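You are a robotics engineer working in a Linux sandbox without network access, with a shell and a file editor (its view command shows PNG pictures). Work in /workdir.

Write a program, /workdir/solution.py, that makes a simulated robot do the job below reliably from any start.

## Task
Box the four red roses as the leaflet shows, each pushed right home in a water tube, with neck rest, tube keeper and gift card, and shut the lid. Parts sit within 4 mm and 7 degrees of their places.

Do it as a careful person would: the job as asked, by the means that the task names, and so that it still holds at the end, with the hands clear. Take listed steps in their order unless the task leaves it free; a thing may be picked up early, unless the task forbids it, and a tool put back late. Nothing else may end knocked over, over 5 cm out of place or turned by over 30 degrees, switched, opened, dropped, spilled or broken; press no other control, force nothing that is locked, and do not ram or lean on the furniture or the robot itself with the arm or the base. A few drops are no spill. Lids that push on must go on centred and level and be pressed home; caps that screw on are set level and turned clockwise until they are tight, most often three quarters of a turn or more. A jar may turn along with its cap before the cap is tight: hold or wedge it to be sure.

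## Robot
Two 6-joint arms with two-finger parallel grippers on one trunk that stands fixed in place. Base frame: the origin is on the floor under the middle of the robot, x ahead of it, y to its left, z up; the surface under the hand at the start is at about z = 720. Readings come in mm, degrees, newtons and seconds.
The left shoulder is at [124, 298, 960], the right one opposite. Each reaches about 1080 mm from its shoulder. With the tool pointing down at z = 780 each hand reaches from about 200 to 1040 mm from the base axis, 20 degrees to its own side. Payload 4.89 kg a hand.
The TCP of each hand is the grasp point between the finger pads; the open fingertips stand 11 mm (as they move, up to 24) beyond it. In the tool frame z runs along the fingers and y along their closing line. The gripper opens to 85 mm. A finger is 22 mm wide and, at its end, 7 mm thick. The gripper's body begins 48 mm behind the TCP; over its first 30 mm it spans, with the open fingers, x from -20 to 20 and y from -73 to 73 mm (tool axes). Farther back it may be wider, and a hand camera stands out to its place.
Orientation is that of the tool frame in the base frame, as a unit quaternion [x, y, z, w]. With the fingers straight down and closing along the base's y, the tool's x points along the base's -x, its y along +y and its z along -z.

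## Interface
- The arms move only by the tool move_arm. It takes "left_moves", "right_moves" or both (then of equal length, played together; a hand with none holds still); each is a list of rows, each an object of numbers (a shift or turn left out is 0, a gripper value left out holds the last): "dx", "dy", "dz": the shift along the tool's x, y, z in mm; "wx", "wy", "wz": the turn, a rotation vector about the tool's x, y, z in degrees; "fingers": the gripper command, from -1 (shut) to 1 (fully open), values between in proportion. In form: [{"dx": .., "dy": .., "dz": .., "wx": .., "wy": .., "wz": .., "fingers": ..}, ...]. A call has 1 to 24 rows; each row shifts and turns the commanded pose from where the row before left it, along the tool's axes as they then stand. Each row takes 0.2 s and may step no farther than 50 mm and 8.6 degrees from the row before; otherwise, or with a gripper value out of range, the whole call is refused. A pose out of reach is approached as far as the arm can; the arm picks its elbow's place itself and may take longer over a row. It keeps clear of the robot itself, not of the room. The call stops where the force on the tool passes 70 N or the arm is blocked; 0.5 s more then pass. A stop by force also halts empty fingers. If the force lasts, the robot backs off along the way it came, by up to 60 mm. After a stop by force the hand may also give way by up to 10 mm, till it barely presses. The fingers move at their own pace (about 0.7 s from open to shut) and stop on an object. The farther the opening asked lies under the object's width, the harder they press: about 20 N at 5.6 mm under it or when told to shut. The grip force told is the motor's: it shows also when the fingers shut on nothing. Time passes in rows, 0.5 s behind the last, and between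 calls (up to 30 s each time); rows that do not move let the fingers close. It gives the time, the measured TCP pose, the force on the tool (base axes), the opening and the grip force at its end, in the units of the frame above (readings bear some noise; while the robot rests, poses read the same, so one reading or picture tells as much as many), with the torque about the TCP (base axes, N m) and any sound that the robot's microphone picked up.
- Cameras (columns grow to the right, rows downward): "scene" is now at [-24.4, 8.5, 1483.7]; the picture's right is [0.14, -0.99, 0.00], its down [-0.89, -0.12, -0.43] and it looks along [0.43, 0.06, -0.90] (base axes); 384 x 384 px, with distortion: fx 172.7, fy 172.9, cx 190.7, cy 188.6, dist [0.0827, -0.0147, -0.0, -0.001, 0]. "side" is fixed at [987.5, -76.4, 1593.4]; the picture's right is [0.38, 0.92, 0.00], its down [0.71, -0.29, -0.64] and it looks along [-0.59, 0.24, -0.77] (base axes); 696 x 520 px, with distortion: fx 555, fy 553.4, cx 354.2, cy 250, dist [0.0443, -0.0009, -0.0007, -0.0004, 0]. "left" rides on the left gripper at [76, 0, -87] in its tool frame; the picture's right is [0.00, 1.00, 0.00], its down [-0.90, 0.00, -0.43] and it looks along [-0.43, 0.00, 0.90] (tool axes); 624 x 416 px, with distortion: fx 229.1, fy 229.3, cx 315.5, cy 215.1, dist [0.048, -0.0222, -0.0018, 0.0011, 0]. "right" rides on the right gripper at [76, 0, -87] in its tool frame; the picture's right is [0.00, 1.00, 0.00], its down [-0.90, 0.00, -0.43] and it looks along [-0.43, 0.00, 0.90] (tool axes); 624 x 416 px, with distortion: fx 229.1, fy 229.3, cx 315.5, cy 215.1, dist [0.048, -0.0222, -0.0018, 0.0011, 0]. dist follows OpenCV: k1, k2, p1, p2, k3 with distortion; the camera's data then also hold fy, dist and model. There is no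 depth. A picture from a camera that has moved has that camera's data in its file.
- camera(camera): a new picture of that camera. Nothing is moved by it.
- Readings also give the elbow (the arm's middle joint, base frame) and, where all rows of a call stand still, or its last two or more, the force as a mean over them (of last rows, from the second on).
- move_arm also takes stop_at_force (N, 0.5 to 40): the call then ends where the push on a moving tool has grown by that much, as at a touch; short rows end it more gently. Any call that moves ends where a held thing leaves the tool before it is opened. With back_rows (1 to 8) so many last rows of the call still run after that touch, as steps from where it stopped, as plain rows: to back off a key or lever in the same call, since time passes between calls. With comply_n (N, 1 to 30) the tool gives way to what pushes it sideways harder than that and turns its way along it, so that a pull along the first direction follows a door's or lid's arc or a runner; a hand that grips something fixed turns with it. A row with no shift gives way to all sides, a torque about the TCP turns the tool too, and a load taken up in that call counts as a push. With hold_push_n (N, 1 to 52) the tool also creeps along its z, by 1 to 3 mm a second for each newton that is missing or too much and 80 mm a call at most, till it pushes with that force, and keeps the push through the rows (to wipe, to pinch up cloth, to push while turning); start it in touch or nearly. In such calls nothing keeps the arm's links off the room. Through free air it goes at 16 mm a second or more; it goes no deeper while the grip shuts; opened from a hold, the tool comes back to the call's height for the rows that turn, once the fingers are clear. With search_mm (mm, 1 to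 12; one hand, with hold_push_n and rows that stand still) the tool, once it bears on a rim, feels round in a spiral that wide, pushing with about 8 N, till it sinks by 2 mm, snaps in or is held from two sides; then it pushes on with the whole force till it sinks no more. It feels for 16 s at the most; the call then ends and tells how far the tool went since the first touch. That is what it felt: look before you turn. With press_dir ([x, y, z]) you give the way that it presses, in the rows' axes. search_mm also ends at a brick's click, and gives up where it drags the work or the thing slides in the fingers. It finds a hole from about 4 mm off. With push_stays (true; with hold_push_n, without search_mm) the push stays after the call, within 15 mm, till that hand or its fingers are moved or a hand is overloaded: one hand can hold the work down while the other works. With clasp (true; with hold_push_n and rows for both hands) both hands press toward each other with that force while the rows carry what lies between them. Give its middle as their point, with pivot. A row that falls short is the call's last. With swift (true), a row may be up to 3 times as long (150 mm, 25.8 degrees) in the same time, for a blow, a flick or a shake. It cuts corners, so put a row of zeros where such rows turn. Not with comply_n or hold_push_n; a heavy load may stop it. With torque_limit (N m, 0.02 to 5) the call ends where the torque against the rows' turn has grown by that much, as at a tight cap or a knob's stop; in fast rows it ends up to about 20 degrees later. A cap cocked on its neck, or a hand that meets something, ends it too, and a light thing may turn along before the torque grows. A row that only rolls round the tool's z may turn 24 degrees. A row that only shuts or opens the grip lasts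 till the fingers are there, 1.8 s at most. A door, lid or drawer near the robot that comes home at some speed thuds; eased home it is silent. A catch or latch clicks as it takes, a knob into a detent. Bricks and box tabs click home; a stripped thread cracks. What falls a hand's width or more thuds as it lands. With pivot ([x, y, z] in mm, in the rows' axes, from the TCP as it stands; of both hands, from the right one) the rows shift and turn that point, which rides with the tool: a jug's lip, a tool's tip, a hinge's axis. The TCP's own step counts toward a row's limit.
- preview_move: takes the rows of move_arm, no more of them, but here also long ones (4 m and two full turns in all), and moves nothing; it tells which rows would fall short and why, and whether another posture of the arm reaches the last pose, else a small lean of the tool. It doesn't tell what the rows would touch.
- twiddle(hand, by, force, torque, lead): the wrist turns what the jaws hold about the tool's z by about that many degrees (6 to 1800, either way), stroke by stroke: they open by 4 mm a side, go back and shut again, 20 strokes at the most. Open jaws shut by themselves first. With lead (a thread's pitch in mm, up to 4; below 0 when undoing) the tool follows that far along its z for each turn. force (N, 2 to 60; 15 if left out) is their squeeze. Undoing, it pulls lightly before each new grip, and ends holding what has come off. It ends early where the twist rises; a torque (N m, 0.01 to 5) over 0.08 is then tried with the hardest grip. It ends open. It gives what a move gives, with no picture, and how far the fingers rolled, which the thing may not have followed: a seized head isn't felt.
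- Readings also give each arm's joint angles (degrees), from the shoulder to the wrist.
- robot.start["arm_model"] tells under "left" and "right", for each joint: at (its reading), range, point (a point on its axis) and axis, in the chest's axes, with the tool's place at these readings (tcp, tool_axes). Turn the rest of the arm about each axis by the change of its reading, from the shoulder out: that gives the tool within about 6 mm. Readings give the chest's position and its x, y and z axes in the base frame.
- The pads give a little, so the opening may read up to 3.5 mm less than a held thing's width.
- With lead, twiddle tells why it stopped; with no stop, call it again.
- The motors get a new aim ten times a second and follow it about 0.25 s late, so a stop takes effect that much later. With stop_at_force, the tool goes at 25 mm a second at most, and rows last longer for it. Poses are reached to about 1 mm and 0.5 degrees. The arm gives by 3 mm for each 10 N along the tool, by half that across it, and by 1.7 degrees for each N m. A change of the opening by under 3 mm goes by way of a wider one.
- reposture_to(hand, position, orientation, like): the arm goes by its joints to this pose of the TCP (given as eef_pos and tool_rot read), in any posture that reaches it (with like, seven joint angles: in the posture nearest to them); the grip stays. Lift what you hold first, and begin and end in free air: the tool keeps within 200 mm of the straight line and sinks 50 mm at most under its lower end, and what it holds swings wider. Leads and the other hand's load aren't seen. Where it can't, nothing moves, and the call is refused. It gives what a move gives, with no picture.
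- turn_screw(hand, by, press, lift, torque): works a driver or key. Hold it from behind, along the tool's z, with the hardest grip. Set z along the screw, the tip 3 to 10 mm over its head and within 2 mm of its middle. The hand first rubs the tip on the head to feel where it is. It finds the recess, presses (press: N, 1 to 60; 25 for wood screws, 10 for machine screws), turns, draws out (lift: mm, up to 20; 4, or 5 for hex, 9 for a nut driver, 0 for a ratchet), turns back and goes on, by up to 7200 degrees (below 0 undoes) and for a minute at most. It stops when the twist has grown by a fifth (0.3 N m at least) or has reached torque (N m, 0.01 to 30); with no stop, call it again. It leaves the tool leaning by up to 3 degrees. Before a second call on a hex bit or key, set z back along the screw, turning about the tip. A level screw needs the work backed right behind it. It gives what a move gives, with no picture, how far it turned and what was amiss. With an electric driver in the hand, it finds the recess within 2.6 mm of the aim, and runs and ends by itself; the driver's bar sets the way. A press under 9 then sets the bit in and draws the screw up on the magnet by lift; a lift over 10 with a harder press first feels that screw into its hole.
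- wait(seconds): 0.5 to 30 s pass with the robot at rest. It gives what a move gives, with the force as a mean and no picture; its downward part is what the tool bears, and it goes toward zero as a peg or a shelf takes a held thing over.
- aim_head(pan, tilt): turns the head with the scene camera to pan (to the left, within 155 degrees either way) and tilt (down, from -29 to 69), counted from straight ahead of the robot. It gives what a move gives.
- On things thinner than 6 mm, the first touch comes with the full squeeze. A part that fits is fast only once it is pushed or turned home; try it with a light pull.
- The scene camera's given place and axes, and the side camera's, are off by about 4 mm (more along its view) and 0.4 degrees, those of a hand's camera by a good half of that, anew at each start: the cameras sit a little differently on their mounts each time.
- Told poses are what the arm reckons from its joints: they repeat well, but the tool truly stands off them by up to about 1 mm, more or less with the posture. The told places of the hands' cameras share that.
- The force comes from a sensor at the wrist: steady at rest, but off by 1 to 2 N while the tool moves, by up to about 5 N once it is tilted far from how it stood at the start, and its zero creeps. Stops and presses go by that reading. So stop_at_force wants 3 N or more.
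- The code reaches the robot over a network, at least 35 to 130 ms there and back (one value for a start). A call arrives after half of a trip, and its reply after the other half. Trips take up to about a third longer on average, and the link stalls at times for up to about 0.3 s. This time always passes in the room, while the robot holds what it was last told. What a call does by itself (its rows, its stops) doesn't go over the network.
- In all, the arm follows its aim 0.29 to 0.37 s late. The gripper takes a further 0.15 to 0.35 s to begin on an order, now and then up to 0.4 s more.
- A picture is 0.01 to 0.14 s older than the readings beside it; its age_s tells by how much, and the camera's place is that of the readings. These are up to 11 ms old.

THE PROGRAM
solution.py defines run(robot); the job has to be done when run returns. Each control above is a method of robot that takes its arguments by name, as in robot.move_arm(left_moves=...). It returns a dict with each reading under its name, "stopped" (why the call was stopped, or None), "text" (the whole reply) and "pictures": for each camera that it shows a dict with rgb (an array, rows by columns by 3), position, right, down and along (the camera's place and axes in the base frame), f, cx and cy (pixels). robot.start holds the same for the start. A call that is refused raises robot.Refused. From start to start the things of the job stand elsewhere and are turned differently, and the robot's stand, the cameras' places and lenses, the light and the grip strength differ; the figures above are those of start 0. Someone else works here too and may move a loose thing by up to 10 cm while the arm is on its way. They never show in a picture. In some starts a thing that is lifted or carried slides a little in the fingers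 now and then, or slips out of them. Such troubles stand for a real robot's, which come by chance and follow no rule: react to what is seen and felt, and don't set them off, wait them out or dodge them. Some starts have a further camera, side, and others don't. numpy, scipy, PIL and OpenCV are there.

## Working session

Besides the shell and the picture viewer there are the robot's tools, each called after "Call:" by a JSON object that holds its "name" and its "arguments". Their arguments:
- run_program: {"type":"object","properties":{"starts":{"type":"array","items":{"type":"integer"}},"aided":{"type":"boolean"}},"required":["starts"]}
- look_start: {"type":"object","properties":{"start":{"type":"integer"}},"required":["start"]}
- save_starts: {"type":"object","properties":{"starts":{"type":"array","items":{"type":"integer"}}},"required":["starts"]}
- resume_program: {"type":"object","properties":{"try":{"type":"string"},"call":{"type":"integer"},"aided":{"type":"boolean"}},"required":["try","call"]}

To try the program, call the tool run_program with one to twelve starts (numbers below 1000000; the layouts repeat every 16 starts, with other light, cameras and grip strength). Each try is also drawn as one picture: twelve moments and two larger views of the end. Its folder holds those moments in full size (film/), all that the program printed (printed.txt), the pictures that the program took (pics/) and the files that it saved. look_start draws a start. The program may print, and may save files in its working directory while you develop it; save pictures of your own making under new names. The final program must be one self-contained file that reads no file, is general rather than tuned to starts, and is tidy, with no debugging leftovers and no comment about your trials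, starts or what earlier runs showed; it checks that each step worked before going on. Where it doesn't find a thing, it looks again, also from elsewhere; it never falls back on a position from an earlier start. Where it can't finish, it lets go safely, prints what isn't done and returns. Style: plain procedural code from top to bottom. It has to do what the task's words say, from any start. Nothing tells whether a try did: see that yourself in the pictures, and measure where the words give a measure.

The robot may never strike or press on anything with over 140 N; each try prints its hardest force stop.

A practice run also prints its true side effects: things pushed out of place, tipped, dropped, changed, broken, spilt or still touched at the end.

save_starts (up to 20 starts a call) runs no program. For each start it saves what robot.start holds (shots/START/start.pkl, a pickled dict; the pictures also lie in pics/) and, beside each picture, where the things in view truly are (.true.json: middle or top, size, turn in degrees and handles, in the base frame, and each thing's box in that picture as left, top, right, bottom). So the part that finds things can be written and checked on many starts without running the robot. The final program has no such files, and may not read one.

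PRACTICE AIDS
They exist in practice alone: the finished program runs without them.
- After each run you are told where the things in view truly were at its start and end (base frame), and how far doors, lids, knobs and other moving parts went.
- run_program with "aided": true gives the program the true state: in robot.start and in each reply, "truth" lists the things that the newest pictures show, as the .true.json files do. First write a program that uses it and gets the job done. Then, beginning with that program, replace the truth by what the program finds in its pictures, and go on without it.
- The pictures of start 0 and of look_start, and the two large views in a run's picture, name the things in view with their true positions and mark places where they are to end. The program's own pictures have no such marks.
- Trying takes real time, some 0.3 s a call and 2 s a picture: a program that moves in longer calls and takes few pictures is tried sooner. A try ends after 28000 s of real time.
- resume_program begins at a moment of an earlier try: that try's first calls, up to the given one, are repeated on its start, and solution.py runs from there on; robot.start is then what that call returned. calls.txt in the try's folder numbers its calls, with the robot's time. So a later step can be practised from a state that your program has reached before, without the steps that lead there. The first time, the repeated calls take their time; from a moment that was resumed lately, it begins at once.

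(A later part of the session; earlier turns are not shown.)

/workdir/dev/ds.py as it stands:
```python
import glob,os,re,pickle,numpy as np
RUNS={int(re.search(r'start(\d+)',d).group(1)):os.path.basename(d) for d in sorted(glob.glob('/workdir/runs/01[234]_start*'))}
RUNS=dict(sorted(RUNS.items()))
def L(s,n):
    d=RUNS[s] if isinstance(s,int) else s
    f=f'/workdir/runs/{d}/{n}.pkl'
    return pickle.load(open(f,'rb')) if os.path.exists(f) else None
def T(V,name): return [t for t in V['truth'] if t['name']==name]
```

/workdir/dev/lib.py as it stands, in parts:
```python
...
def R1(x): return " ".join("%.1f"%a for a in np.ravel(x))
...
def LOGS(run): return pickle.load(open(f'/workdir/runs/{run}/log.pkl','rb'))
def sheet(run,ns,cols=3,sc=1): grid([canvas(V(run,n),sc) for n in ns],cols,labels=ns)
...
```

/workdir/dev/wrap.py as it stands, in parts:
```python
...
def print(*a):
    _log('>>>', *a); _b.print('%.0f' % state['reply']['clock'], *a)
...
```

```bash
cd /workdir; cat src/c_parts.py src/d_arm.py
```

```text
# ---------------------------------------------------------------- seeing the parts

def make_shape(colour, pieces):
    """A shape of one colour from convex pieces: points on its edges, with the two faces at each."""
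    points, along, faces, hulls = [], [], [], []
    for corners in pieces:
        hull = ConvexHull(corners)
        hulls.append(hull.equations)
        for face, others in enumerate(hull.neighbors):
            for k, other in enumerate(others):
                normals = hull.equations[[face, other], :3]
                if other > face and normals[0] @ normals[1] < 0.9999:
                    a, b = hull.points[np.delete(hull.simplices[face], k)]
                    count = int(max(distance(a, b) / 3, min(distance(a, b), 4), 1))
                    points += [a + (b - a) * (n + 0.5) / count for n in range(count)]
                    along += [unit(b - a)] * count
                    faces += [normals] * count
    return {'colour': colour, 'points': np.array(points), 'along': np.array(along), 'faces': np.array(faces),
            'hulls': hulls}


def slab(outline, thickness):
    return [(x, y, z) for x, z in outline for y in (-thickness / 2, thickness / 2)]


def bar(left, right, bottom, top, thickness=6.0):
    return slab([(x, z) for x in (left, right) for z in (bottom, top)], thickness)


def rod(*rings):
    """A round piece along x, from rings (x, radius)."""
    return [(x, r * np.cos(a), r * np.sin(a)) for x, r in rings for a in np.arange(20) * np.pi / 10]


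def teeth():
    """The stretches between the lanes, each with whether a lane bounds it on the left and right."""
    ends = [-80.0, *sorted(LANES), 80.0]
    return [(a, b, a > -80, b < 80) for a, b in zip(ends, ends[1:])]


# A flat part's frame has its origin in its middle, x along it and z up; a card's print faces y.
# Its spans are grips from edge to edge, each as (closing axis, x, z, width, opening beforehand).
CARD = {'name': 'gift card', 'length': 80.0, 'thickness': 2.0, 'height': 54.0, 'lean': 9.0,
        'place': (np.array([-42.7, -78.7, 31.2]), rz(0)), 'depth': 9.0, 'gap': 24.0, 'nearest': 205.0, 'shown': 29.0,
        'spans': [(0, 0, z, 80, 85) for z in (-4, 8, -14)] + [(2, x, 0, 54, 66) for x in (-29, 29)],
        'pinches': (0, 17, -17), 'press_at': 0.0, 'holder': (31, 17, 8),
        **make_shape('white', [bar(-40, 40, -27, 27, 2.0)])}
NECK_REST = {'name': 'neck rest', 'length': 160.0, 'thickness': 6.0, 'height': 38.0, 'lean': 0.0,
             'place': (np.array([11.8, 0.0, 23.2]), rz(-90)), 'depth': 16.0, 'gap': 18.0, 'nearest': 212.0, 'shown': 16.0,
             'spans': [(2, x, 0, 38, 50) for x in (-34, 34, -69, 69)],
             'pinches': (0, 34, -34), 'press_at': -4.0, 'holder': (57, 17, 9),
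             **make_shape('yellow', [bar(-80, 80, -19, 4.5)] + [
                 slab([corner for z, inset in ((3, 3.6), (9, 3.6), (19, 10))
                       for corner in ((a + inset * left, z), (b - inset * right, z))], 6.0)
                 for a, b, left, right in teeth()])}
KEEPER = {'name': 'tube keeper', 'length': 160.0, 'thickness': 6.0, 'height': 54.0, 'lean': 0.0,
          'place': (np.array([-145.0, 0.0, 31.2]), rz(-90)), 'depth': 16.0, 'gap': 18.0, 'nearest': 212.0, 'shown': 16.0,
          'spans': [(0, x, -14, 16, 27) for x in (0, -34, 34)] + [(2, x, 0, 54, 66) for x in (-34, 34, -69, 69)],
          'pinches': (0, 34, -34), 'press_at': 14.0, 'holder': (57, 17, 9),
          **make_shape('red', [bar(-80, 80, 9.5, 27)] + [
              bar(a + 9 * left, b - 9 * right, -27, 11) for a, b, left, right in teeth()])}
FLAT_PARTS = (CARD, NECK_REST, KEEPER)
LID_TAB = make_shape('red', [bar(-15, 15, -1.5, 1.5, 17.0)])
# A rose's frame has its origin at the cut end and x towards the head; a tube's is that of the rose it holds.
STEM = make_shape('stem', [rod((0, STEM_RADIUS), (215, STEM_RADIUS))])
TUBE = make_shape('tube', [rod((TUBE_MOUTH - 13, 10.6), (TUBE_MOUTH - 1.2, 10.6), (TUBE_MOUTH, 9.4)),
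                           rod((TUBE_END, 2), (TUBE_END + 2.5, 6), (TUBE_END + 8, 8.4), (TUBE_MOUTH - 12, 8.4))])


def outline_edges(view, shape, pose, keep):
    """The shape's silhouette in a view; keep(points) picks the stretches to use."""
    points, faces = shape['points'], shape['faces']
    eye = to_local(pose, camera_of(view)[0])
    sight = unit(points - eye)
    facing = np.einsum('ij,ikj->ik', sight, faces) < 0
    use = (facing[:, 0] != facing[:, 1]) & (True if keep is None else keep(points))
    points, along, sight = points[use], shape['along'][use], sight[use]
    outward = unit(np.cross(along, sight))
    outward *= np.sign((outward * faces[use].sum(1)).sum(1))[:, None]
    way = points + outward * 0.004 * distance(points, eye)[:, None] - eye
    clear = np.full(len(points), True)
    for planes in shape['hulls']:
        rate = way @ planes[:, :3].T
        crossing = -(planes[:, :3] @ eye + planes[:, 3]) / (rate + 1e-12)
        clear &= np.where(rate < 0, crossing, -np.inf).max(1) > np.where(rate > 0, crossing, np.inf).min(1)
    return view, shape['colour'], False, points[clear], along[clear], outward[clear]


def fit_shape(views, shape, pose, slack, reaches=(8, 5, 3), axes=np.eye(3), keep=None):
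    return fit_edges(lambda trial: [outline_edges(view, shape, trial, keep) for view in views],
                     lambda change: moved(pose, change, axes), slack, reaches)


def better(*results):
    """Of results (pose, agreement), the one that agrees best."""
    return max(results, key=lambda result: result[1])


def patches(view, colour, z, least, inside=False):
    """Patches of a colour on the work table, laid out at the height z, as (points, area), largest first."""
    count, labels = cv2.connectedComponents((cue(view, colour) > 0.5).astype(np.uint8))
    found = []
    for label in np.flatnonzero(np.bincount(labels.ravel())[1:] > 12) + 1:
        points = at_height(view, np.argwhere(labels == label)[:, ::-1], z)
        middle = points.mean(0)
        u, v, _ = to_local(state['box'], middle)
        area = cv2.contourArea(cv2.convexHull(points[:, :2].astype(np.float32)))
        if middle[0] > 140 and abs(u) < 520 and v < 170 and least < area < 30000 and (inside or not in_box(middle)):
            found.append((points, area))
    return sorted(found, key=lambda patch: -patch[1])


def long_axis(points):
    """Heading of a patch's long side, pointing to the robot's right."""
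    way = np.linalg.eigh(np.cov(points[:, :2].T))[1][:, 1]
    return heading(way * -np.sign(way[1]))


def above_holder(part):
    """Picks the edges of a standing part that its holder leaves bare."""
    return lambda points: (points[:, 2] > 16 - part['height'] / 2) | (np.abs(points[:, 0]) > part['length'] * 0.4)


def patch_length(points):
    return np.ptp(points @ rz(long_axis(points))[:, 0])


def marks(view, part, z):
    """Patches that may belong to a flat part, the likeliest first. The card is known by its print."""
    colour, length = ('ink', 58) if part is CARD else (part['colour'], part['length'])
    found = [points for points, _ in patches(view, colour, z, 250, inside=True)
             if 0.4 < patch_length(points) / length < 1.6]
    return sorted(found, key=lambda points: abs(patch_length(points) - length))


def find_standing(view, part):
    """A flat part that stands in its holder, as (pose, agreement)."""
    z = TABLE + 6 + part['height'] / 2
    slack, reaches = ([6, 6, 0, 0, 0, 10], (6, 4, 2.5)) if part is CARD else ([20, 20, 0, 0, 0, 20], (10, 6, 4, 2.5))
    best = (None, 0.0)
    for points in marks(view, part, z + 3)[:6]:
        for yaw in long_axis(points) + np.array([0, -12, 12]):
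            guess = (np.r_[points[:, :2].mean(0), z], rz(yaw) @ rx(part['lean']))
            best = better(best, fit_shape([view], part, guess, slack, reaches, keep=above_holder(part)))
            if best[1] > 0.8:
                return best
    return best


def crossing(rays):
    """The point nearest to rays (eye, point on the ray)."""
    across = [np.eye(3) - np.outer(unit(point - eye), unit(point - eye)) for eye, point in rays]
    return np.linalg.lstsq(sum(across), sum(a @ eye for a, (eye, _) in zip(across, rays)), rcond=None)[0]


def print_height(view, pose):
    """How far above the card's middle its print lies; it belongs in the upper half."""
    xs, zs = np.meshgrid(np.arange(-28.0, 29), np.arange(-16.0, 17))
    pixels = project(view, to_world(pose, np.stack([xs, 0 * xs, zs], -1)))
    redness = np.log((sample(view['light'][..., 0], pixels) + 0.01) / (sample(view['light'][..., 1], pixels) + 0.01))
    ink = np.maximum(redness - np.median(redness) - 0.05, 0)
    return (ink * zs).sum() / (ink.sum() + 1)


def fit_fallen(views, part, near):
    """A flat part in any attitude near a point, from several views, as (pose, agreement)."""
    rays, yaws = [], []
    for view in views:
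        for points in [points for points in marks(view, part, near[2]) if distance(points.mean(0), near) < 70][:1]:
            rays.append((camera_of(view)[0], points.mean(0)))
            yaws.append((len(points), long_axis(points)))
    if not rays:
        return None, 0.0
    middle = crossing(rays) if len(rays) > 1 else rays[0][1]
    middle[2] = np.clip(middle[2], TABLE, TABLE + 90)
    guesses = [(middle, rz(max(yaws)[1]) @ ry(pitch) @ rx(roll))
               for pitch in (0, -18, 18) for roll in range(-90, 90 if part is CARD else 270, 30)]
    rough = [fit_shape(views, part, guess, [12, 12, 12, 15, 12, 10], (14, 8, 5), guess[1]) for guess in guesses]
    pose, agreement = better(*(fit_shape(views, part, pose, [5, 5, 5, 8, 5, 5], (8, 5, 3), pose[1])
                               for pose, _ in sorted(rough, key=lambda result: -result[1])[:4]))
    if part is CARD and sum(print_height(view, pose) for view in views) < 0:
        pose = pose[0], pose[1] @ rx(180)
    rest = TABLE + part['thickness'] / 2 + BOX_FLOOR * in_box(pose[0])
    if abs(pose[1][2, 1]) > 0.955 and pose[0][2] < rest + 4:
        flat = np.r_[pose[0][:2], rest], upright(pose)[1] @ rx(90 * np.sign(pose[1][2, 1]))
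        pose, _ = fit_shape(views, part, flat, [3, 3, 0, 0, 0, 3], (5, 3))
    return pose, agreement


def fit_rose(views, rose, slack, reaches=(6, 4, 2.5)):
    """Fits a rose's leafless stretches, or its tube, along its own axes and about its grip point."""
    def bare(points):
        start = TUBE_MOUTH + 2 if rose['tubed'] else -1
        return ((points[:, 0] > start) & (points[:, 0] < 96)) | ((points[:, 0] > 165) & (points[:, 0] < 212))

    def edges_of(pose):
        shapes = [(STEM, bare), (TUBE, None)][:1 + rose['tubed']]
        return [outline_edges(view, shape, pose, keep) for view in views for shape, keep in shapes]

    pose, agreement = fit_edges(edges_of, lambda change: moved_at_grip(rose['pose'], change), slack, reaches)
    return {**rose, 'pose': pose}, agreement


def moved_at_grip(pose, change):
    grip = (np.array([GRIP_AT, 0, 0]), np.eye(3))
    return compose(moved(compose(pose, grip), change, pose[1]), inverse(grip))


def lying_rose(tip, yaw, length):
    return np.r_[tip[:2], TABLE + 3], rz(yaw) @ ry(-np.degrees(20 / (length - HEAD_INSET)))


def along_stem(view, pose, xs, ys):
    """The light at the places xs along a stem, averaged over the places ys across it."""
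    pixels = project(view, to_world(pose, [[(x, y, 0) for y in ys] for x in xs]))
    return np.stack([sample(view['light'][..., k], pixels).mean(1) for k in range(3)], -1)


def lying_cut_end(view, pose):
    """The x at which a lying stem stops being greener than what is beside it."""
    xs = np.arange(30, -30, -0.25)
    stem, beside = (np.log(cv2.GaussianBlur(along_stem(view, pose, xs, ys), (1, 13), 2) + 0.001)
                    for ys in ((-1.5, 0, 1.5), (-8, -7, -6, 6, 7, 8)))
    return xs[np.cumsum(np.clip((stem - beside) @ (-1, 1, 0) / 0.45, 0, 1) - 0.5).argmax()]


def held_cut_end(view, pose):
    """The x of the first marked change of colour outwards along a held stem."""
    xs = np.arange(9, -15, -0.25)
    level = np.log(along_stem(view, pose, xs, (-1.2, 0, 1.2)) + 0.004)
    change = np.r_[distance(level[12:], level[:-12]), 9]
    first = np.argmax(change > 0.45)
    return xs[first + change[first:first + 12].argmax() + 6]


def find_roses(view):
    """Roses on the table, each as {'pose', 'length', 'tubed'}: red heads with a stem that leads away."""
    green = cv2.dilate(np.maximum(cue(view, 'stem'), cue(view, 'tube')), np.ones((2, 2)))
    green = green - cv2.medianBlur((green * 255).astype(np.uint8), 31) / 255
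    ways = np.array([rz(yaw)[:, 0] for yaw in np.arange(-180, 180, 0.5)])
    asides = np.arange(-8, 9, 2.0)[:, None, None] * np.cross(UP, ways)
    reach = np.arange(40, 300, 4.0)
    roses = []
    for points, area in patches(view, 'red', TABLE + HEAD_RADIUS, 700):
        count = max(1, round(area / 2400))
        flat = points[:, :2].astype(np.float32)
        for head in cv2.kmeans(flat, count, None, (cv2.TERM_CRITERIA_MAX_ITER, 20, 0), 3, cv2.KMEANS_PP_CENTERS)[2]:
            lines = (np.r_[head, TABLE + HEAD_RADIUS] + asides[:, :, None] - ways[:, None] * reach[:, None]
                     - UP * np.minimum(reach / 13.5, 20)[:, None])
            value = sample(green, project(view, lines), order=0)
            score = value[..., reach < 235].mean(-1)
            best = np.unravel_index(score.argmax(), score.shape)
            beyond = (reach > 258) & in_sight(view, lines[best])
            if score[best] < 0.3 or beyond.sum() < 4:
                continue
            length = LONG if value[best][beyond].mean() > 0.25 else SHORT
            tip = lines[best][0] - ways[best[1]] * (length - HEAD_INSET - reach[0])
            pose = lying_rose(tip, heading(ways[best[1]]), length)
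            beside = to_world(pose, [(x, y, 6) for x in range(5, 60, 5) for y in (-5, 5)])
            tubed = bool(sample(cue(view, 'tube'), project(view, beside)).mean() > 0.3)
            rose, agreement = fit_rose([view], {'pose': pose, 'length': length, 'tubed': tubed}, [6, 10, 0, 0, 0, 3])
            if agreement > 0.4 and all(distance(rose['pose'][0], other['pose'][0]) > 15 for other in roses):
                roses.append(rose)
    return roses


def standing_tube(mouth):
    return np.asarray(mouth, float) - UP * TUBE_MOUTH, ry(-90)


def tube_top(points):
    return points[:, 0] > TUBE_MOUTH - 40


def find_tubes(view):
    """Poses of the upright tubes in a view from above."""
    tubes, eye = [], camera_of(view)[0]
    for points, _ in patches(view, 'tube', RACKED_MOUTH - 2, 200):
        away = unit(points.mean(0) - eye)[:2] @ (points - eye)[:, :2].T
        for mouth in (points[away > away.max() - 21].mean(0), points.mean(0)):
            pose, agreement = fit_shape([view], TUBE, standing_tube(mouth), [10, 10, 0, 0, 0, 0], (6, 4, 2.5),
                                        keep=tube_top)
            if agreement > 0.5 and all(distance(pose[0], other[0]) > 15 for other in tubes):
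                tubes.append(pose)
                break
    return tubes


# ---------------------------------------------------------------- moving

class Setback(Exception):
    """One go at a step has failed; the step may be begun again."""


def call(control, **arguments):
    state['reply'] = getattr(state['robot'], control)(**arguments)
    state['snapped'] |= 'heard: snap' in state['reply']['text']
    return state['reply']


def hand_pose(hand='right'):
    return tool_pose(state['reply'], hand)


def rows_along(poses, hand, step, swing):
    rows, (position, axes) = [], hand_pose(hand)
    for target, facing in poses:
        spin = Rotation.from_matrix(axes.T @ facing).as_rotvec(degrees=True)
        count = int(max(distance(position, target) / step, np.linalg.norm(spin) / swing)) + 1
        for k in range(count):
            shift = (target - position) @ axes @ turn(spin * k / count)
            rows.append(dict(zip(('dx', 'dy', 'dz', 'wx', 'wy', 'wz'), map(float, np.r_[shift, spin] / count))))
        position, axes = target, facing
    return rows


def play(rows, hand, **limits):
    """Plays rows and returns whether they ran to their end."""
    for first in range(0, len(rows), 24):
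        reply = call('move_arm', **{hand + '_moves': rows[first:first + 24]}, **limits)
        if hand in state['held'] and ('left the tool' in (reply['stopped'] or '') or reply[hand + '_finger_gap'] < 0.6):
            set_gap(16, hand)
            raise Setback('it slipped out of the fingers')
        if reply['stopped'] or 'out of reach' in reply['text']:
            return False
    return True


def move(*poses, step=45.0, touch=None, hand='right'):
    """Moves along poses. With touch (N) it may end early at a touch; returns whether it went all the way."""
    play(rows_along(poses, hand, step, min(step, 8.0)), hand, **({'stop_at_force': touch} if touch else {}))
    if touch and state['reply']['stopped']:
        return False
    position, axes = hand_pose(hand)
    if distance(position, poses[-1][0]) > 8 or angle_between(axes, poses[-1][1]) > 4:
        raise Setback('the arm could not get there')
    return True


def settle(pose, hand='right'):
    """Trims the hand's pose until it reads as asked."""
    for _ in range(4):
        position, axes = hand_pose(hand)
        if distance(position, pose[0]) < 0.6 and angle_between(axes, pose[1]) < 0.4:
            return
        play(rows_along([pose], hand, 45.0, 8.0) + [{}], hand)


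def reachable(*poses, hand='right'):
    return 'every row is in reach' in state['robot'].preview_move(**{hand + '_moves': rows_along(poses, hand, 1e4, 360)})


def raised(pose, z):
    return np.r_[pose[0][:2], max(pose[0][2], z)], pose[1]


def way_to(pose, hand='right'):
    """The way to a pose above all that stands on the table; a wide turn goes through the forward heading."""
    start, end = raised(hand_pose(hand), TABLE + 180), raised(pose, TABLE + 180)
    middle = np.maximum((start[0] + end[0]) / 2, (330, -np.inf, 0)), DOWN
    return [start, middle, end, pose] if angle_between(start[1], end[1]) > 100 else [start, end, pose]


def travel(pose, hand='right'):
    move(*way_to(pose, hand), hand=hand)


def set_gap(gap, hand='right'):
    state['held'].pop(hand, None)
    if abs(state['reply'][hand + '_finger_gap'] - gap) > 1:
        play([{'fingers': gap / 42.5 - 1}], hand)


def grip(width, pose, hand='right'):
    """Shuts the fingers on the thing at a pose, and notes how it sits in them and where it came from."""
    play([{'fingers': -1.0}], hand)
    if abs(state['reply'][hand + '_finger_gap'] - width) > min(max(1.2, width / 10), 4):
        set_gap(min(width + 12, 85), hand)
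        raise Setback('the fingers did not close on it')
    state['held'][hand] = {'grasp': compose(inverse(hand_pose(hand)), pose), 'width': width, 'trail': [hand_pose(hand)]}


def holding_at(pose, hand='right'):
    """The tool's pose that brings the held thing to a pose."""
    return compose(pose, inverse(state['held'][hand]['grasp']))


def held_pose(hand='right'):
    return compose(hand_pose(hand), state['held'][hand]['grasp'])


def carry(*poses, step=45.0, hand='right'):
    """Moves the held thing through free air, noting the way so that it can be brought back."""
    state['held'][hand]['trail'] += poses
    move(*poses, step=step, hand=hand)


def back_away(by, hand='right'):
    position, axes = hand_pose(hand)
    move((position - by * axes[:, 2], axes), step=15, hand=hand)


def put_back(hand):
    """Takes the held thing back along its way, and lets go of it where it was picked up."""
    held = state['held'][hand]
    source, *trail = held['trail']
    move(raised(hand_pose(hand), (trail or [source])[-1][0][2]), step=10, hand=hand)
    move(*trail[::-1], shifted(source, 15 * UP), hand=hand)
    settle(shifted(source, 15 * UP), hand)
    move(source, step=3, touch=5, hand=hand)
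    set_gap(min(held['width'] + 10, 85), hand)
    back_away(40, hand)


# ---------------------------------------------------------------- looking

def look(hand='right'):
    reply = call('wait', seconds=0.5)
    return make_view(state['robot'].camera(camera=hand)['pictures'][hand], reply, hand)


def viewpoint(eye, yaw=0.0, tilt=0.0):
    """The tool's pose that puts its camera at a point of the box's frame."""
    axes = rz(yaw) @ ry(tilt) @ DOWN
    return to_world(state['box'], eye) - axes @ CAMERA, axes


def look_from(pose):
    travel(pose)
    return look()


def look_around(places):
    """Yields views from those of the places (u, v, height, tilt) that the open hand can reach."""
    move(raised(hand_pose(), TABLE + 180))
    set_gap(85)
    for *eye, tilt in places:
        pose = viewpoint(eye, tilt=tilt)
        if reachable(*way_to(pose)):
            yield look_from(pose)


def find_box():
    """Finds the box from above, then measures it from three sides; the first time, the camera's mount too."""
    move(raised(hand_pose(), TABLE + 180))
    for place in ((450, -60, 1130), (420, 60, 1170), (500, -140, 1170)):
        set_gap(85)
        view = look_from((np.array(place, float), ry(8) @ DOWN))
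        guess = search_box(view, np.arange(280, 700, 12), np.arange(-220, 260, 12), np.arange(-120, -59, 7.5))
        state['box'], agreement = fit_box([view], guess)
        if agreement < 0.25:
            continue
        set_gap(20)
        sides = [look_from(viewpoint(eye, yaw))
                 for eye, yaw in (((-40, 0, 215), -90), ((60, -30, 250), 0), ((160, 0, 215), 90))]
        mount = state['mount']['right']
        if state['calibrated']:
            state['box'], agreement = fit_box(sides, state['box'])
        else:
            balance_white(sides[1], state['box'])
            state['box'], agreement = fit_mount(sides, state['box'])
        if agreement > 0.55:
            state.update(calibrated=True, box_moved=False)
            return
        state['mount']['right'] = mount
    raise Setback('the box is not in sight')


def box_stays(view):
    """Whether the box stands where it was last seen. A small shift is taken over."""
    box, agreement = fit_box([view], state['box'], 3, (5, 3, 2))
    ends = [(-150, 0, 0), (150, 0, 0)]
    shift = distance(to_world(box, ends), to_world(state['box'], ends)).max()
    if agreement < 0.4 or shift > 8:
        state['box_moved'] = True
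        raise Setback('the box has moved')
    if shift > 1.8:
        state['box'] = box
    return shift <= 1.8


def hover_over_box(pose_of):
    """Holds the hand at pose_of(), which depends on the box, and makes sure of the box from there."""
    for _ in range(3):
        move(pose_of())
        settle(pose_of())
        view = look()
        if box_stays(view):
            break
    return view
```

```bash
cd /workdir; cat dev/lib.py dev/wrap.py; ls runs/027_start37 | head -20
```

```text
import sys,glob,time
from ds import *
_src=''.join(open(f).read() for f in sorted(glob.glob('/workdir/src/[a-z]_*.py')))
exec(compile(_src,'/workdir/src/all.py','exec'),globals());open('/workdir/src/all.py','w').write(_src)
np.set_printoptions(precision=2,suppress=True,linewidth=170)
def VW(s,n):
    V=L(s,n)
    if V is None:return None
    v=make_view(V['pic'],V['r'],V['h']);v['truth']=V['truth'];v['rgb']=V['pic']['rgb'];v['name']=f'{s} {n}';return v
def R1(x): return " ".join("%.1f"%a for a in np.ravel(x))
def save(n,im): cv2.imwrite('/workdir/pics/'+n+'.png',im)
def canvas(v,sc=2,img=None):
    im=np.clip(255*(v['rgb'][:,:,::-1]/255*1.3)**0.8,0,255).astype(np.uint8) if img is None else np.repeat(np.clip(img*255,0,255).astype(np.uint8)[...,None],3,2)
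    return cv2.resize(im,None,fx=sc,fy=sc,interpolation=cv2.INTER_CUBIC)
def dots(im,px,col=(0,255,0),sc=2,r=1):
    for p in np.reshape(px,(-1,2)):
        if np.abs(p).max()<3000: cv2.circle(im,tuple(np.round(((p+.5)*sc-.5)*16).astype(int).tolist()),int(r*16),col,-1,cv2.LINE_AA,4)
    return im
def grid(ims,cols,out='a',labels=None,flip=True):
    ims=[np.ascontiguousarray(i[::-1,::-1] if flip else i) for i in ims]
    for i,l in zip(ims,labels or []): cv2.putText(i,str(l),(3,14),0,.5,(0,255,255),1)
    while len(ims)%cols:ims.append(ims[0]*0)
    save(out,np.vstack([np.hstack(ims[i:i+cols]) for i in range(0,len(ims),cols)]))
def setup(s):
    c=pickle.load(open('/workdir/dev/cal.pkl','rb'))[s]
    state['mount']['right']=c['mount'];state['white']['right']=c['white'];state['box']=c['box'];return c['box']
state.update(mount={},white={})
def tpose(t): return np.array(t['centre']),rz(t['yaw'])
def err(pose,t):
    d=pose[0]-t['centre'];return np.r_[d@rz(t['yaw']),(heading(pose[1][:,0])-t['yaw']+90)%180-90]
S15=[0,1,3,4,5,7,8,9,10,13,14,22]
def show(v,shape,pose,keep=None,sc=2,im=None):
    im=canvas(v,sc) if im is None else im;e=outline_edges(v,shape,pose,keep);W=to_world(pose,e[3]);f,px,_=find_edges(v,e[1],W,e[4]@pose[1].T,e[5]@pose[1].T,4);f&=in_sight(v,W)
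    dots(im,project(v,W),(255,0,255),sc,.8);dots(im,px[f],(255,255,0),sc,.8);return im
def ortho(v,pose,xr,yr,sc=5,ax=(0,2),off=0,gain=1.3):
    xs=np.arange(xr[0],xr[1],1/sc);ys=np.arange(yr[1],yr[0],-1/sc);P=np.full((len(ys),len(xs),3),float(off));P[...,ax[0]]=xs[None];P[...,ax[1]]=ys[:,None]
    uv=project(v,to_world(pose,P)).astype(np.float32);im=cv2.remap(np.clip(255*(v['rgb'][:,:,::-1]/255*gain)**0.8,0,255).astype(np.uint8),uv[...,0],uv[...,1],cv2.INTER_CUBIC);ov=im.copy()
    for x in range(int(np.ceil(xr[0]/10))*10,int(xr[1]),10): X=int((x-xr[0])*sc);cv2.line(ov,(X,0),(X,9999),(255,200,0),1);cv2.putText(im,str(x),(X-10,12),0,0.4,(0,255,255),1)
    for y in range(int(np.ceil(yr[0]/10))*10,int(yr[1]),10): Y=int((yr[1]-y)*sc);cv2.line(ov,(0,Y),(9999,Y),(255,200,0),1);cv2.putText(im,str(y),(0,Y+4),0,0.4,(0,255,255),1)
    return cv2.addWeighted(im,.7,ov,.3,0)
def V(run,n):
    d=pickle.load(open(f'/workdir/runs/{run}/v{n:03d}.pkl','rb'));d['pic']['rgb']=cv2.imdecode(d['pic']['rgb'],1)
    state.update(d['state']);state['reply']=d['r'];v=make_view(d['pic'],d['r'],d['h']);v['truth']=d['truth'];v['rgb']=d['pic']['rgb'];v['name']=f'{run} {n}';return v
def LOGS(run): return pickle.load(open(f'/workdir/runs/{run}/log.pkl','rb'))
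def sheet(run,ns,cols=3,sc=1): grid([canvas(V(run,n),sc) for n in ns],cols,labels=ns)
def LOOKS(run,key): return [int(l.split()[2]) for l in open(f'/workdir/runs/{run}/out.txt') if ' LOOK ' in l and key in l]
def RS(pat): return sorted((os.path.basename(d) for d in glob.glob('/workdir/runs/'+pat)),key=lambda d:(d[:3],int(d.split('start')[1])))


# ================================================================ DEV ONLY
import sys as _sys, pickle as _pk, time as _time, builtins as _b, traceback as _tb
_OUT = open('out.txt', 'w'); _N = [0]; _LOG = []
def _log(*a):
    _OUT.write('%6.1f ' % state['reply']['clock'] + ' '.join(str(x) for x in a) + '\n'); _OUT.flush()
def print(*a):
    _log('>>>', *a); _b.print('%.0f' % state['reply']['clock'], *a)
def _who(n=2):
    names = [f.name for f in _tb.extract_stack()[:-n]]
    names = names[len(names) - names[::-1].index('attempt'):] if 'attempt' in names else names[-3:]
    return '/'.join(x for x in names if x[0] not in '_<' and x not in ('look_from', 'look_around', 'fit_shape', 'travel', 'carry', 'box_part', 'box_rose'))
def _r(x): return ' '.join('%.1f' % a for a in np.ravel(x))
def _bx(p): return _r(to_local(state['box'], p)) if 'box' in state else _r(p)
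_look, _fit, _move, _call, _attempt, _grip = look, fit_edges, move, call, attempt, grip
def look(hand='right'):
    r = call('wait', seconds=0.5); c = state['robot'].camera(camera=hand); _N[0] += 1; v = make_view(c['pictures'][hand], r, hand)
    _LOG.append(('camera',) + _LOG[-1][1:5] + (c.get('truth'), None))
    pic = dict(c['pictures'][hand]); pic['rgb'] = cv2.imencode('.png', pic['rgb'])[1]
    _pk.dump(dict(pic=pic, truth=c.get('truth'), h=hand, r={k: x for k, x in r.items() if k not in ('pictures', 'truth')},
                  state={k: x for k, x in state.items() if k not in ('robot', 'reply')}), open('v%03d.pkl' % _N[0], 'wb'))
    _log('LOOK', _N[0], _who(), 'call', len(_LOG)); return v
def fit_edges(edges_of, pose_of, slack, reaches):
    p0 = pose_of(np.zeros(len(slack))); p, q = _fit(edges_of, pose_of, slack, reaches)
    if (q > 0.3 or 'find_' not in _who()) and 'fit_fallen' not in _who(): _log('  fit', _who(), 'q=%.2f' % q, 'd', _r(to_local(p0, p[0])), 'a %.1f' % angle_between(p0[1], p[1]), '@', _r(p[0]))
    return p, q
def move(*poses, **kw):
    try:
        ok = _move(*poses, **kw)
    except Setback:
        _log('  MOVE FAILED', _who(), _r(poses[-1][0]), 'at', _r(hand_pose(kw.get('hand', 'right'))[0]), state['reply']['stopped'], [l for l in state['reply']['text'].split('\n') if 'reach' in l]); raise
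    if not ok: _log('  touch', _who(), 'left', _r(poses[-1][0] - hand_pose(kw.get('hand', 'right'))[0]), '' if 'as much as' in state['reply']['stopped'] else state['reply']['stopped'])
    return ok
def call(control, **kw):
    r = _call(control, **kw)
    _LOG.append((control, r['clock'], _who(), hand_pose(), r['right_finger_gap'], r.get('truth'), r['stopped']))
    for l in r['text'].split('\n'):
        if 'heard' in l: _log('  ', l, _who())
    return r
def attempt(name, *a):
    _log('=====', name); return _attempt(name, *a)
for _n in ('held_cut_end', 'lying_cut_end', 'tube_offset'):
    def _w(*a, _f=globals()[_n], _n=_n):
        x = _f(*a); _log('  ', _n, _r(x)); return x
    globals()[_n] = _w
_ff = fit_fallen
def fit_fallen(views, part, near):
    p, q = _ff(views, part, near); t = [x for x in (_LOG[-1][5] or []) if x['name'] == part['name']]
    _log('  FALLEN', len(views), 'q=%.2f' % q, *(('box', _bx(p[0]), 'tilt %.0f' % np.degrees(np.arccos(p[1][2, 2])), 'yaw %.0f' % heading(p[1][:, 0])) if p else ()),
         *(('| err', _r(p[0] - t[0]['centre']), 'tilt', t[0]['tilt']) if t and p else ())); return p, q
for _n in ('shove', 'hand_over', 'pinch_free'):
    def _w(*a, _f=globals()[_n], _n=_n):
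        _log('  ->', _n, *((_r(a[0][0]), 'z', _r(a[0][1][:, 2] * 10), 'by', _r(a[1])) if _n == 'shove' else ())); return _f(*a)
    globals()[_n] = _w
def reachable(*poses, hand='right'):
    text = state['robot'].preview_move(**{hand + '_moves': rows_along(poses, hand, 1e4, 360)}); ok = 'every row is in reach' in text
    if not ok and 'look_around' not in [f.name for f in _tb.extract_stack()]: _log('  unreachable', _who(), len(poses), str(text)[:260].replace('\n', ' '))
    return ok
_run = run
def run(robot):
    try: _run(robot)
    except Exception: _OUT.write(_tb.format_exc()); _OUT.flush(); raise
    finally: _pk.dump(_LOG, open('log.pkl', 'wb'))
calls.txt
film
film.png
log.pkl
out.txt
pics
printed.txt
solution.py
v001.pkl
v002.pkl
v003.pkl
v004.pkl
v005.pkl
v006.pkl
v007.pkl
v008.pkl
v009.pkl
v010.pkl
v011.pkl
v012.pkl
```

```bash
cd /workdir/dev; cat > t1.py <<'E'
from lib import *
run='027_start37'
L=LOGS(run)
for i,l in enumerate(L[24:50],24):
    t=[x for x in (l[5] or []) if x['name']=='gift card']
    print(i,l[0],l[1],l[2],R1(l[3][0]),l[4],(R1(t[0]['centre']),t[0]['yaw'],t[0].get('tilt')) if t else '',l[6])
sheet(run,[6,7,8],cols=2)
E
python t1.py; sed -n 25,50p ../runs/027_start37/calls.txt | cut -c1-200
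```

```text
24 wait 42.2 take_part/pinch_standing/look 247.8 -32.9 846.4 24.1 ('241.0 -31.0 753.0', -97.0, 9) None
25 camera 42.2 take_part/pinch_standing/look 247.8 -32.9 846.4 24.1 ('241.0 -31.0 753.0', -97.0, 9) None
26 move_arm 43.4 take_part/pinch_standing/move/move/play 241.9 -33.2 819.9 24.1 ('241.0 -31.0 753.0', -97.0, 9) None
27 move_arm 45.1 take_part/pinch_standing/move/move/play 242.1 -34.1 795.2 24.1 ('241.0 -31.0 753.0', -97.0, 9) None
28 move_arm 46.4 take_part/pinch_standing/grip/play 242.1 -34.0 795.2 2.0 ('243.0 -31.0 753.0', -96.0, 1) None
29 move_arm 48.0 take_part/move/move/play 241.9 -34.7 819.8 2.0 ('242.0 -32.0 777.0', -96.0, 0) None
30 move_arm 49.1 take_part/move/move/play 252.3 -34.2 880.3 2.0 ('253.0 -32.0 838.0', -96.0, 0) None
31 move_arm 50.8 pocket_card/move/move/play 323.7 152.8 879.8 2.0 ('324.0 155.0 838.0', -90.0, 0) None
32 move_arm 51.7 pocket_card/hover_over_box/move/move/play 324.3 153.0 861.1 2.0 ('325.0 156.0 819.0', -90.0, 0) None
33 wait 52.8 pocket_card/hover_over_box/look 324.3 152.9 861.3 2.0 ('325.0 156.0 819.0', -90.0, 0) None
34 camera 52.8 pocket_card/hover_over_box/look 324.3 152.9 861.3 2.0 ('325.0 156.0 819.0', -90.0, 0) None
35 move_arm 54.7 pocket_card/move/move/play 324.6 153.2 839.0 2.0 ('325.0 156.0 797.0', -90.0, 0) None
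36 move_arm 55.7 pocket_card/move/move/play 320.5 152.3 831.0 2.0 ('321.0 155.0 789.0', -90.0, 0) None
37 move_arm 56.8 pocket_card/settle/play 321.1 152.4 831.0 2.0 ('322.0 155.0 789.0', -90.0, 0) None
38 move_arm 58.8 pocket_card/move/move/play 321.2 152.5 812.8 2.0 ('321.0 155.0 771.0', -90.0, 0) stopped in row 6 (right hand): the force on the tool changed by as much as was asked; the commanded pose now lies on the row's line, as far along as the tool got
39 move_arm 60.4 set_gap/play 321.2 152.5 812.8 11.9 ('321.0 151.0 760.0', -89.0, 15) None
40 move_arm 62.1 back_away/move/move/play 321.1 151.9 883.0 11.9 ('321.0 151.0 760.0', -89.0, 15) None
41 move_arm 63.0 seat/inspect/move/move/play 321.0 151.9 882.7 11.9 ('321.0 151.0 760.0', -89.0, 15) None
42 move_arm 64.1 seat/inspect/set_gap/play 321.0 151.9 882.7 20.1 ('321.0 151.0 760.0', -89.0, 15) None
43 move_arm 69.6 seat/inspect/move/move/play 411.1 119.3 899.8 20.1 ('321.0 151.0 760.0', -89.0, 15) None
44 move_arm 70.9 seat/inspect/move/move/play 414.7 117.7 842.7 20.1 ('321.0 151.0 760.0', -89.0, 15) None
45 wait 72.0 seat/inspect/look 414.8 117.8 843.0 20.1 ('321.0 151.0 760.0', -89.0, 15) None
46 camera 72.0 seat/inspect/look 414.8 117.8 843.0 20.1 ('321.0 151.0 760.0', -89.0, 15) None
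47 move_arm 73.9 seat/set_gap/play 414.8 117.8 843.0 2.0 ('321.0 151.0 760.0', -89.0, 15) None
48 move_arm 77.0 seat/move/move/play 325.0 152.7 852.2 2.0 ('321.0 151.0 760.0', -89.0, 15) None
49 move_arm 79.9 seat/move/move/play 325.4 153.4 813.3 1.7 ('321.0 151.0 760.0', -89.0, 15) stopped in row 11 (right hand): the force on the tool changed by as much as was asked; the commanded pose now lies on the row's line, as far along as the tool got
25 41.1 s move_arm
26 42.2 s wait
27 42.3 s camera
28 43.4 s move_arm
29 45.1 s move_arm
30 46.4 s move_arm
31 48.0 s move_arm
32 49.1 s move_arm
33 50.8 s move_arm
34 51.7 s move_arm
35 52.8 s wait
36 52.9 s camera
37 54.7 s move_arm
38 55.7 s move_arm
39 56.8 s move_arm
40 58.8 s move_arm
41 60.4 s move_arm
42 62.1 s move_arm
43 63.0 s move_arm
44 64.1 s move_arm
45 69.6 s move_arm
46 70.9 s move_arm
47 72.0 s wait
48 72.1 s camera
49 73.9 s move_arm
50 77.0 s move_arm
```

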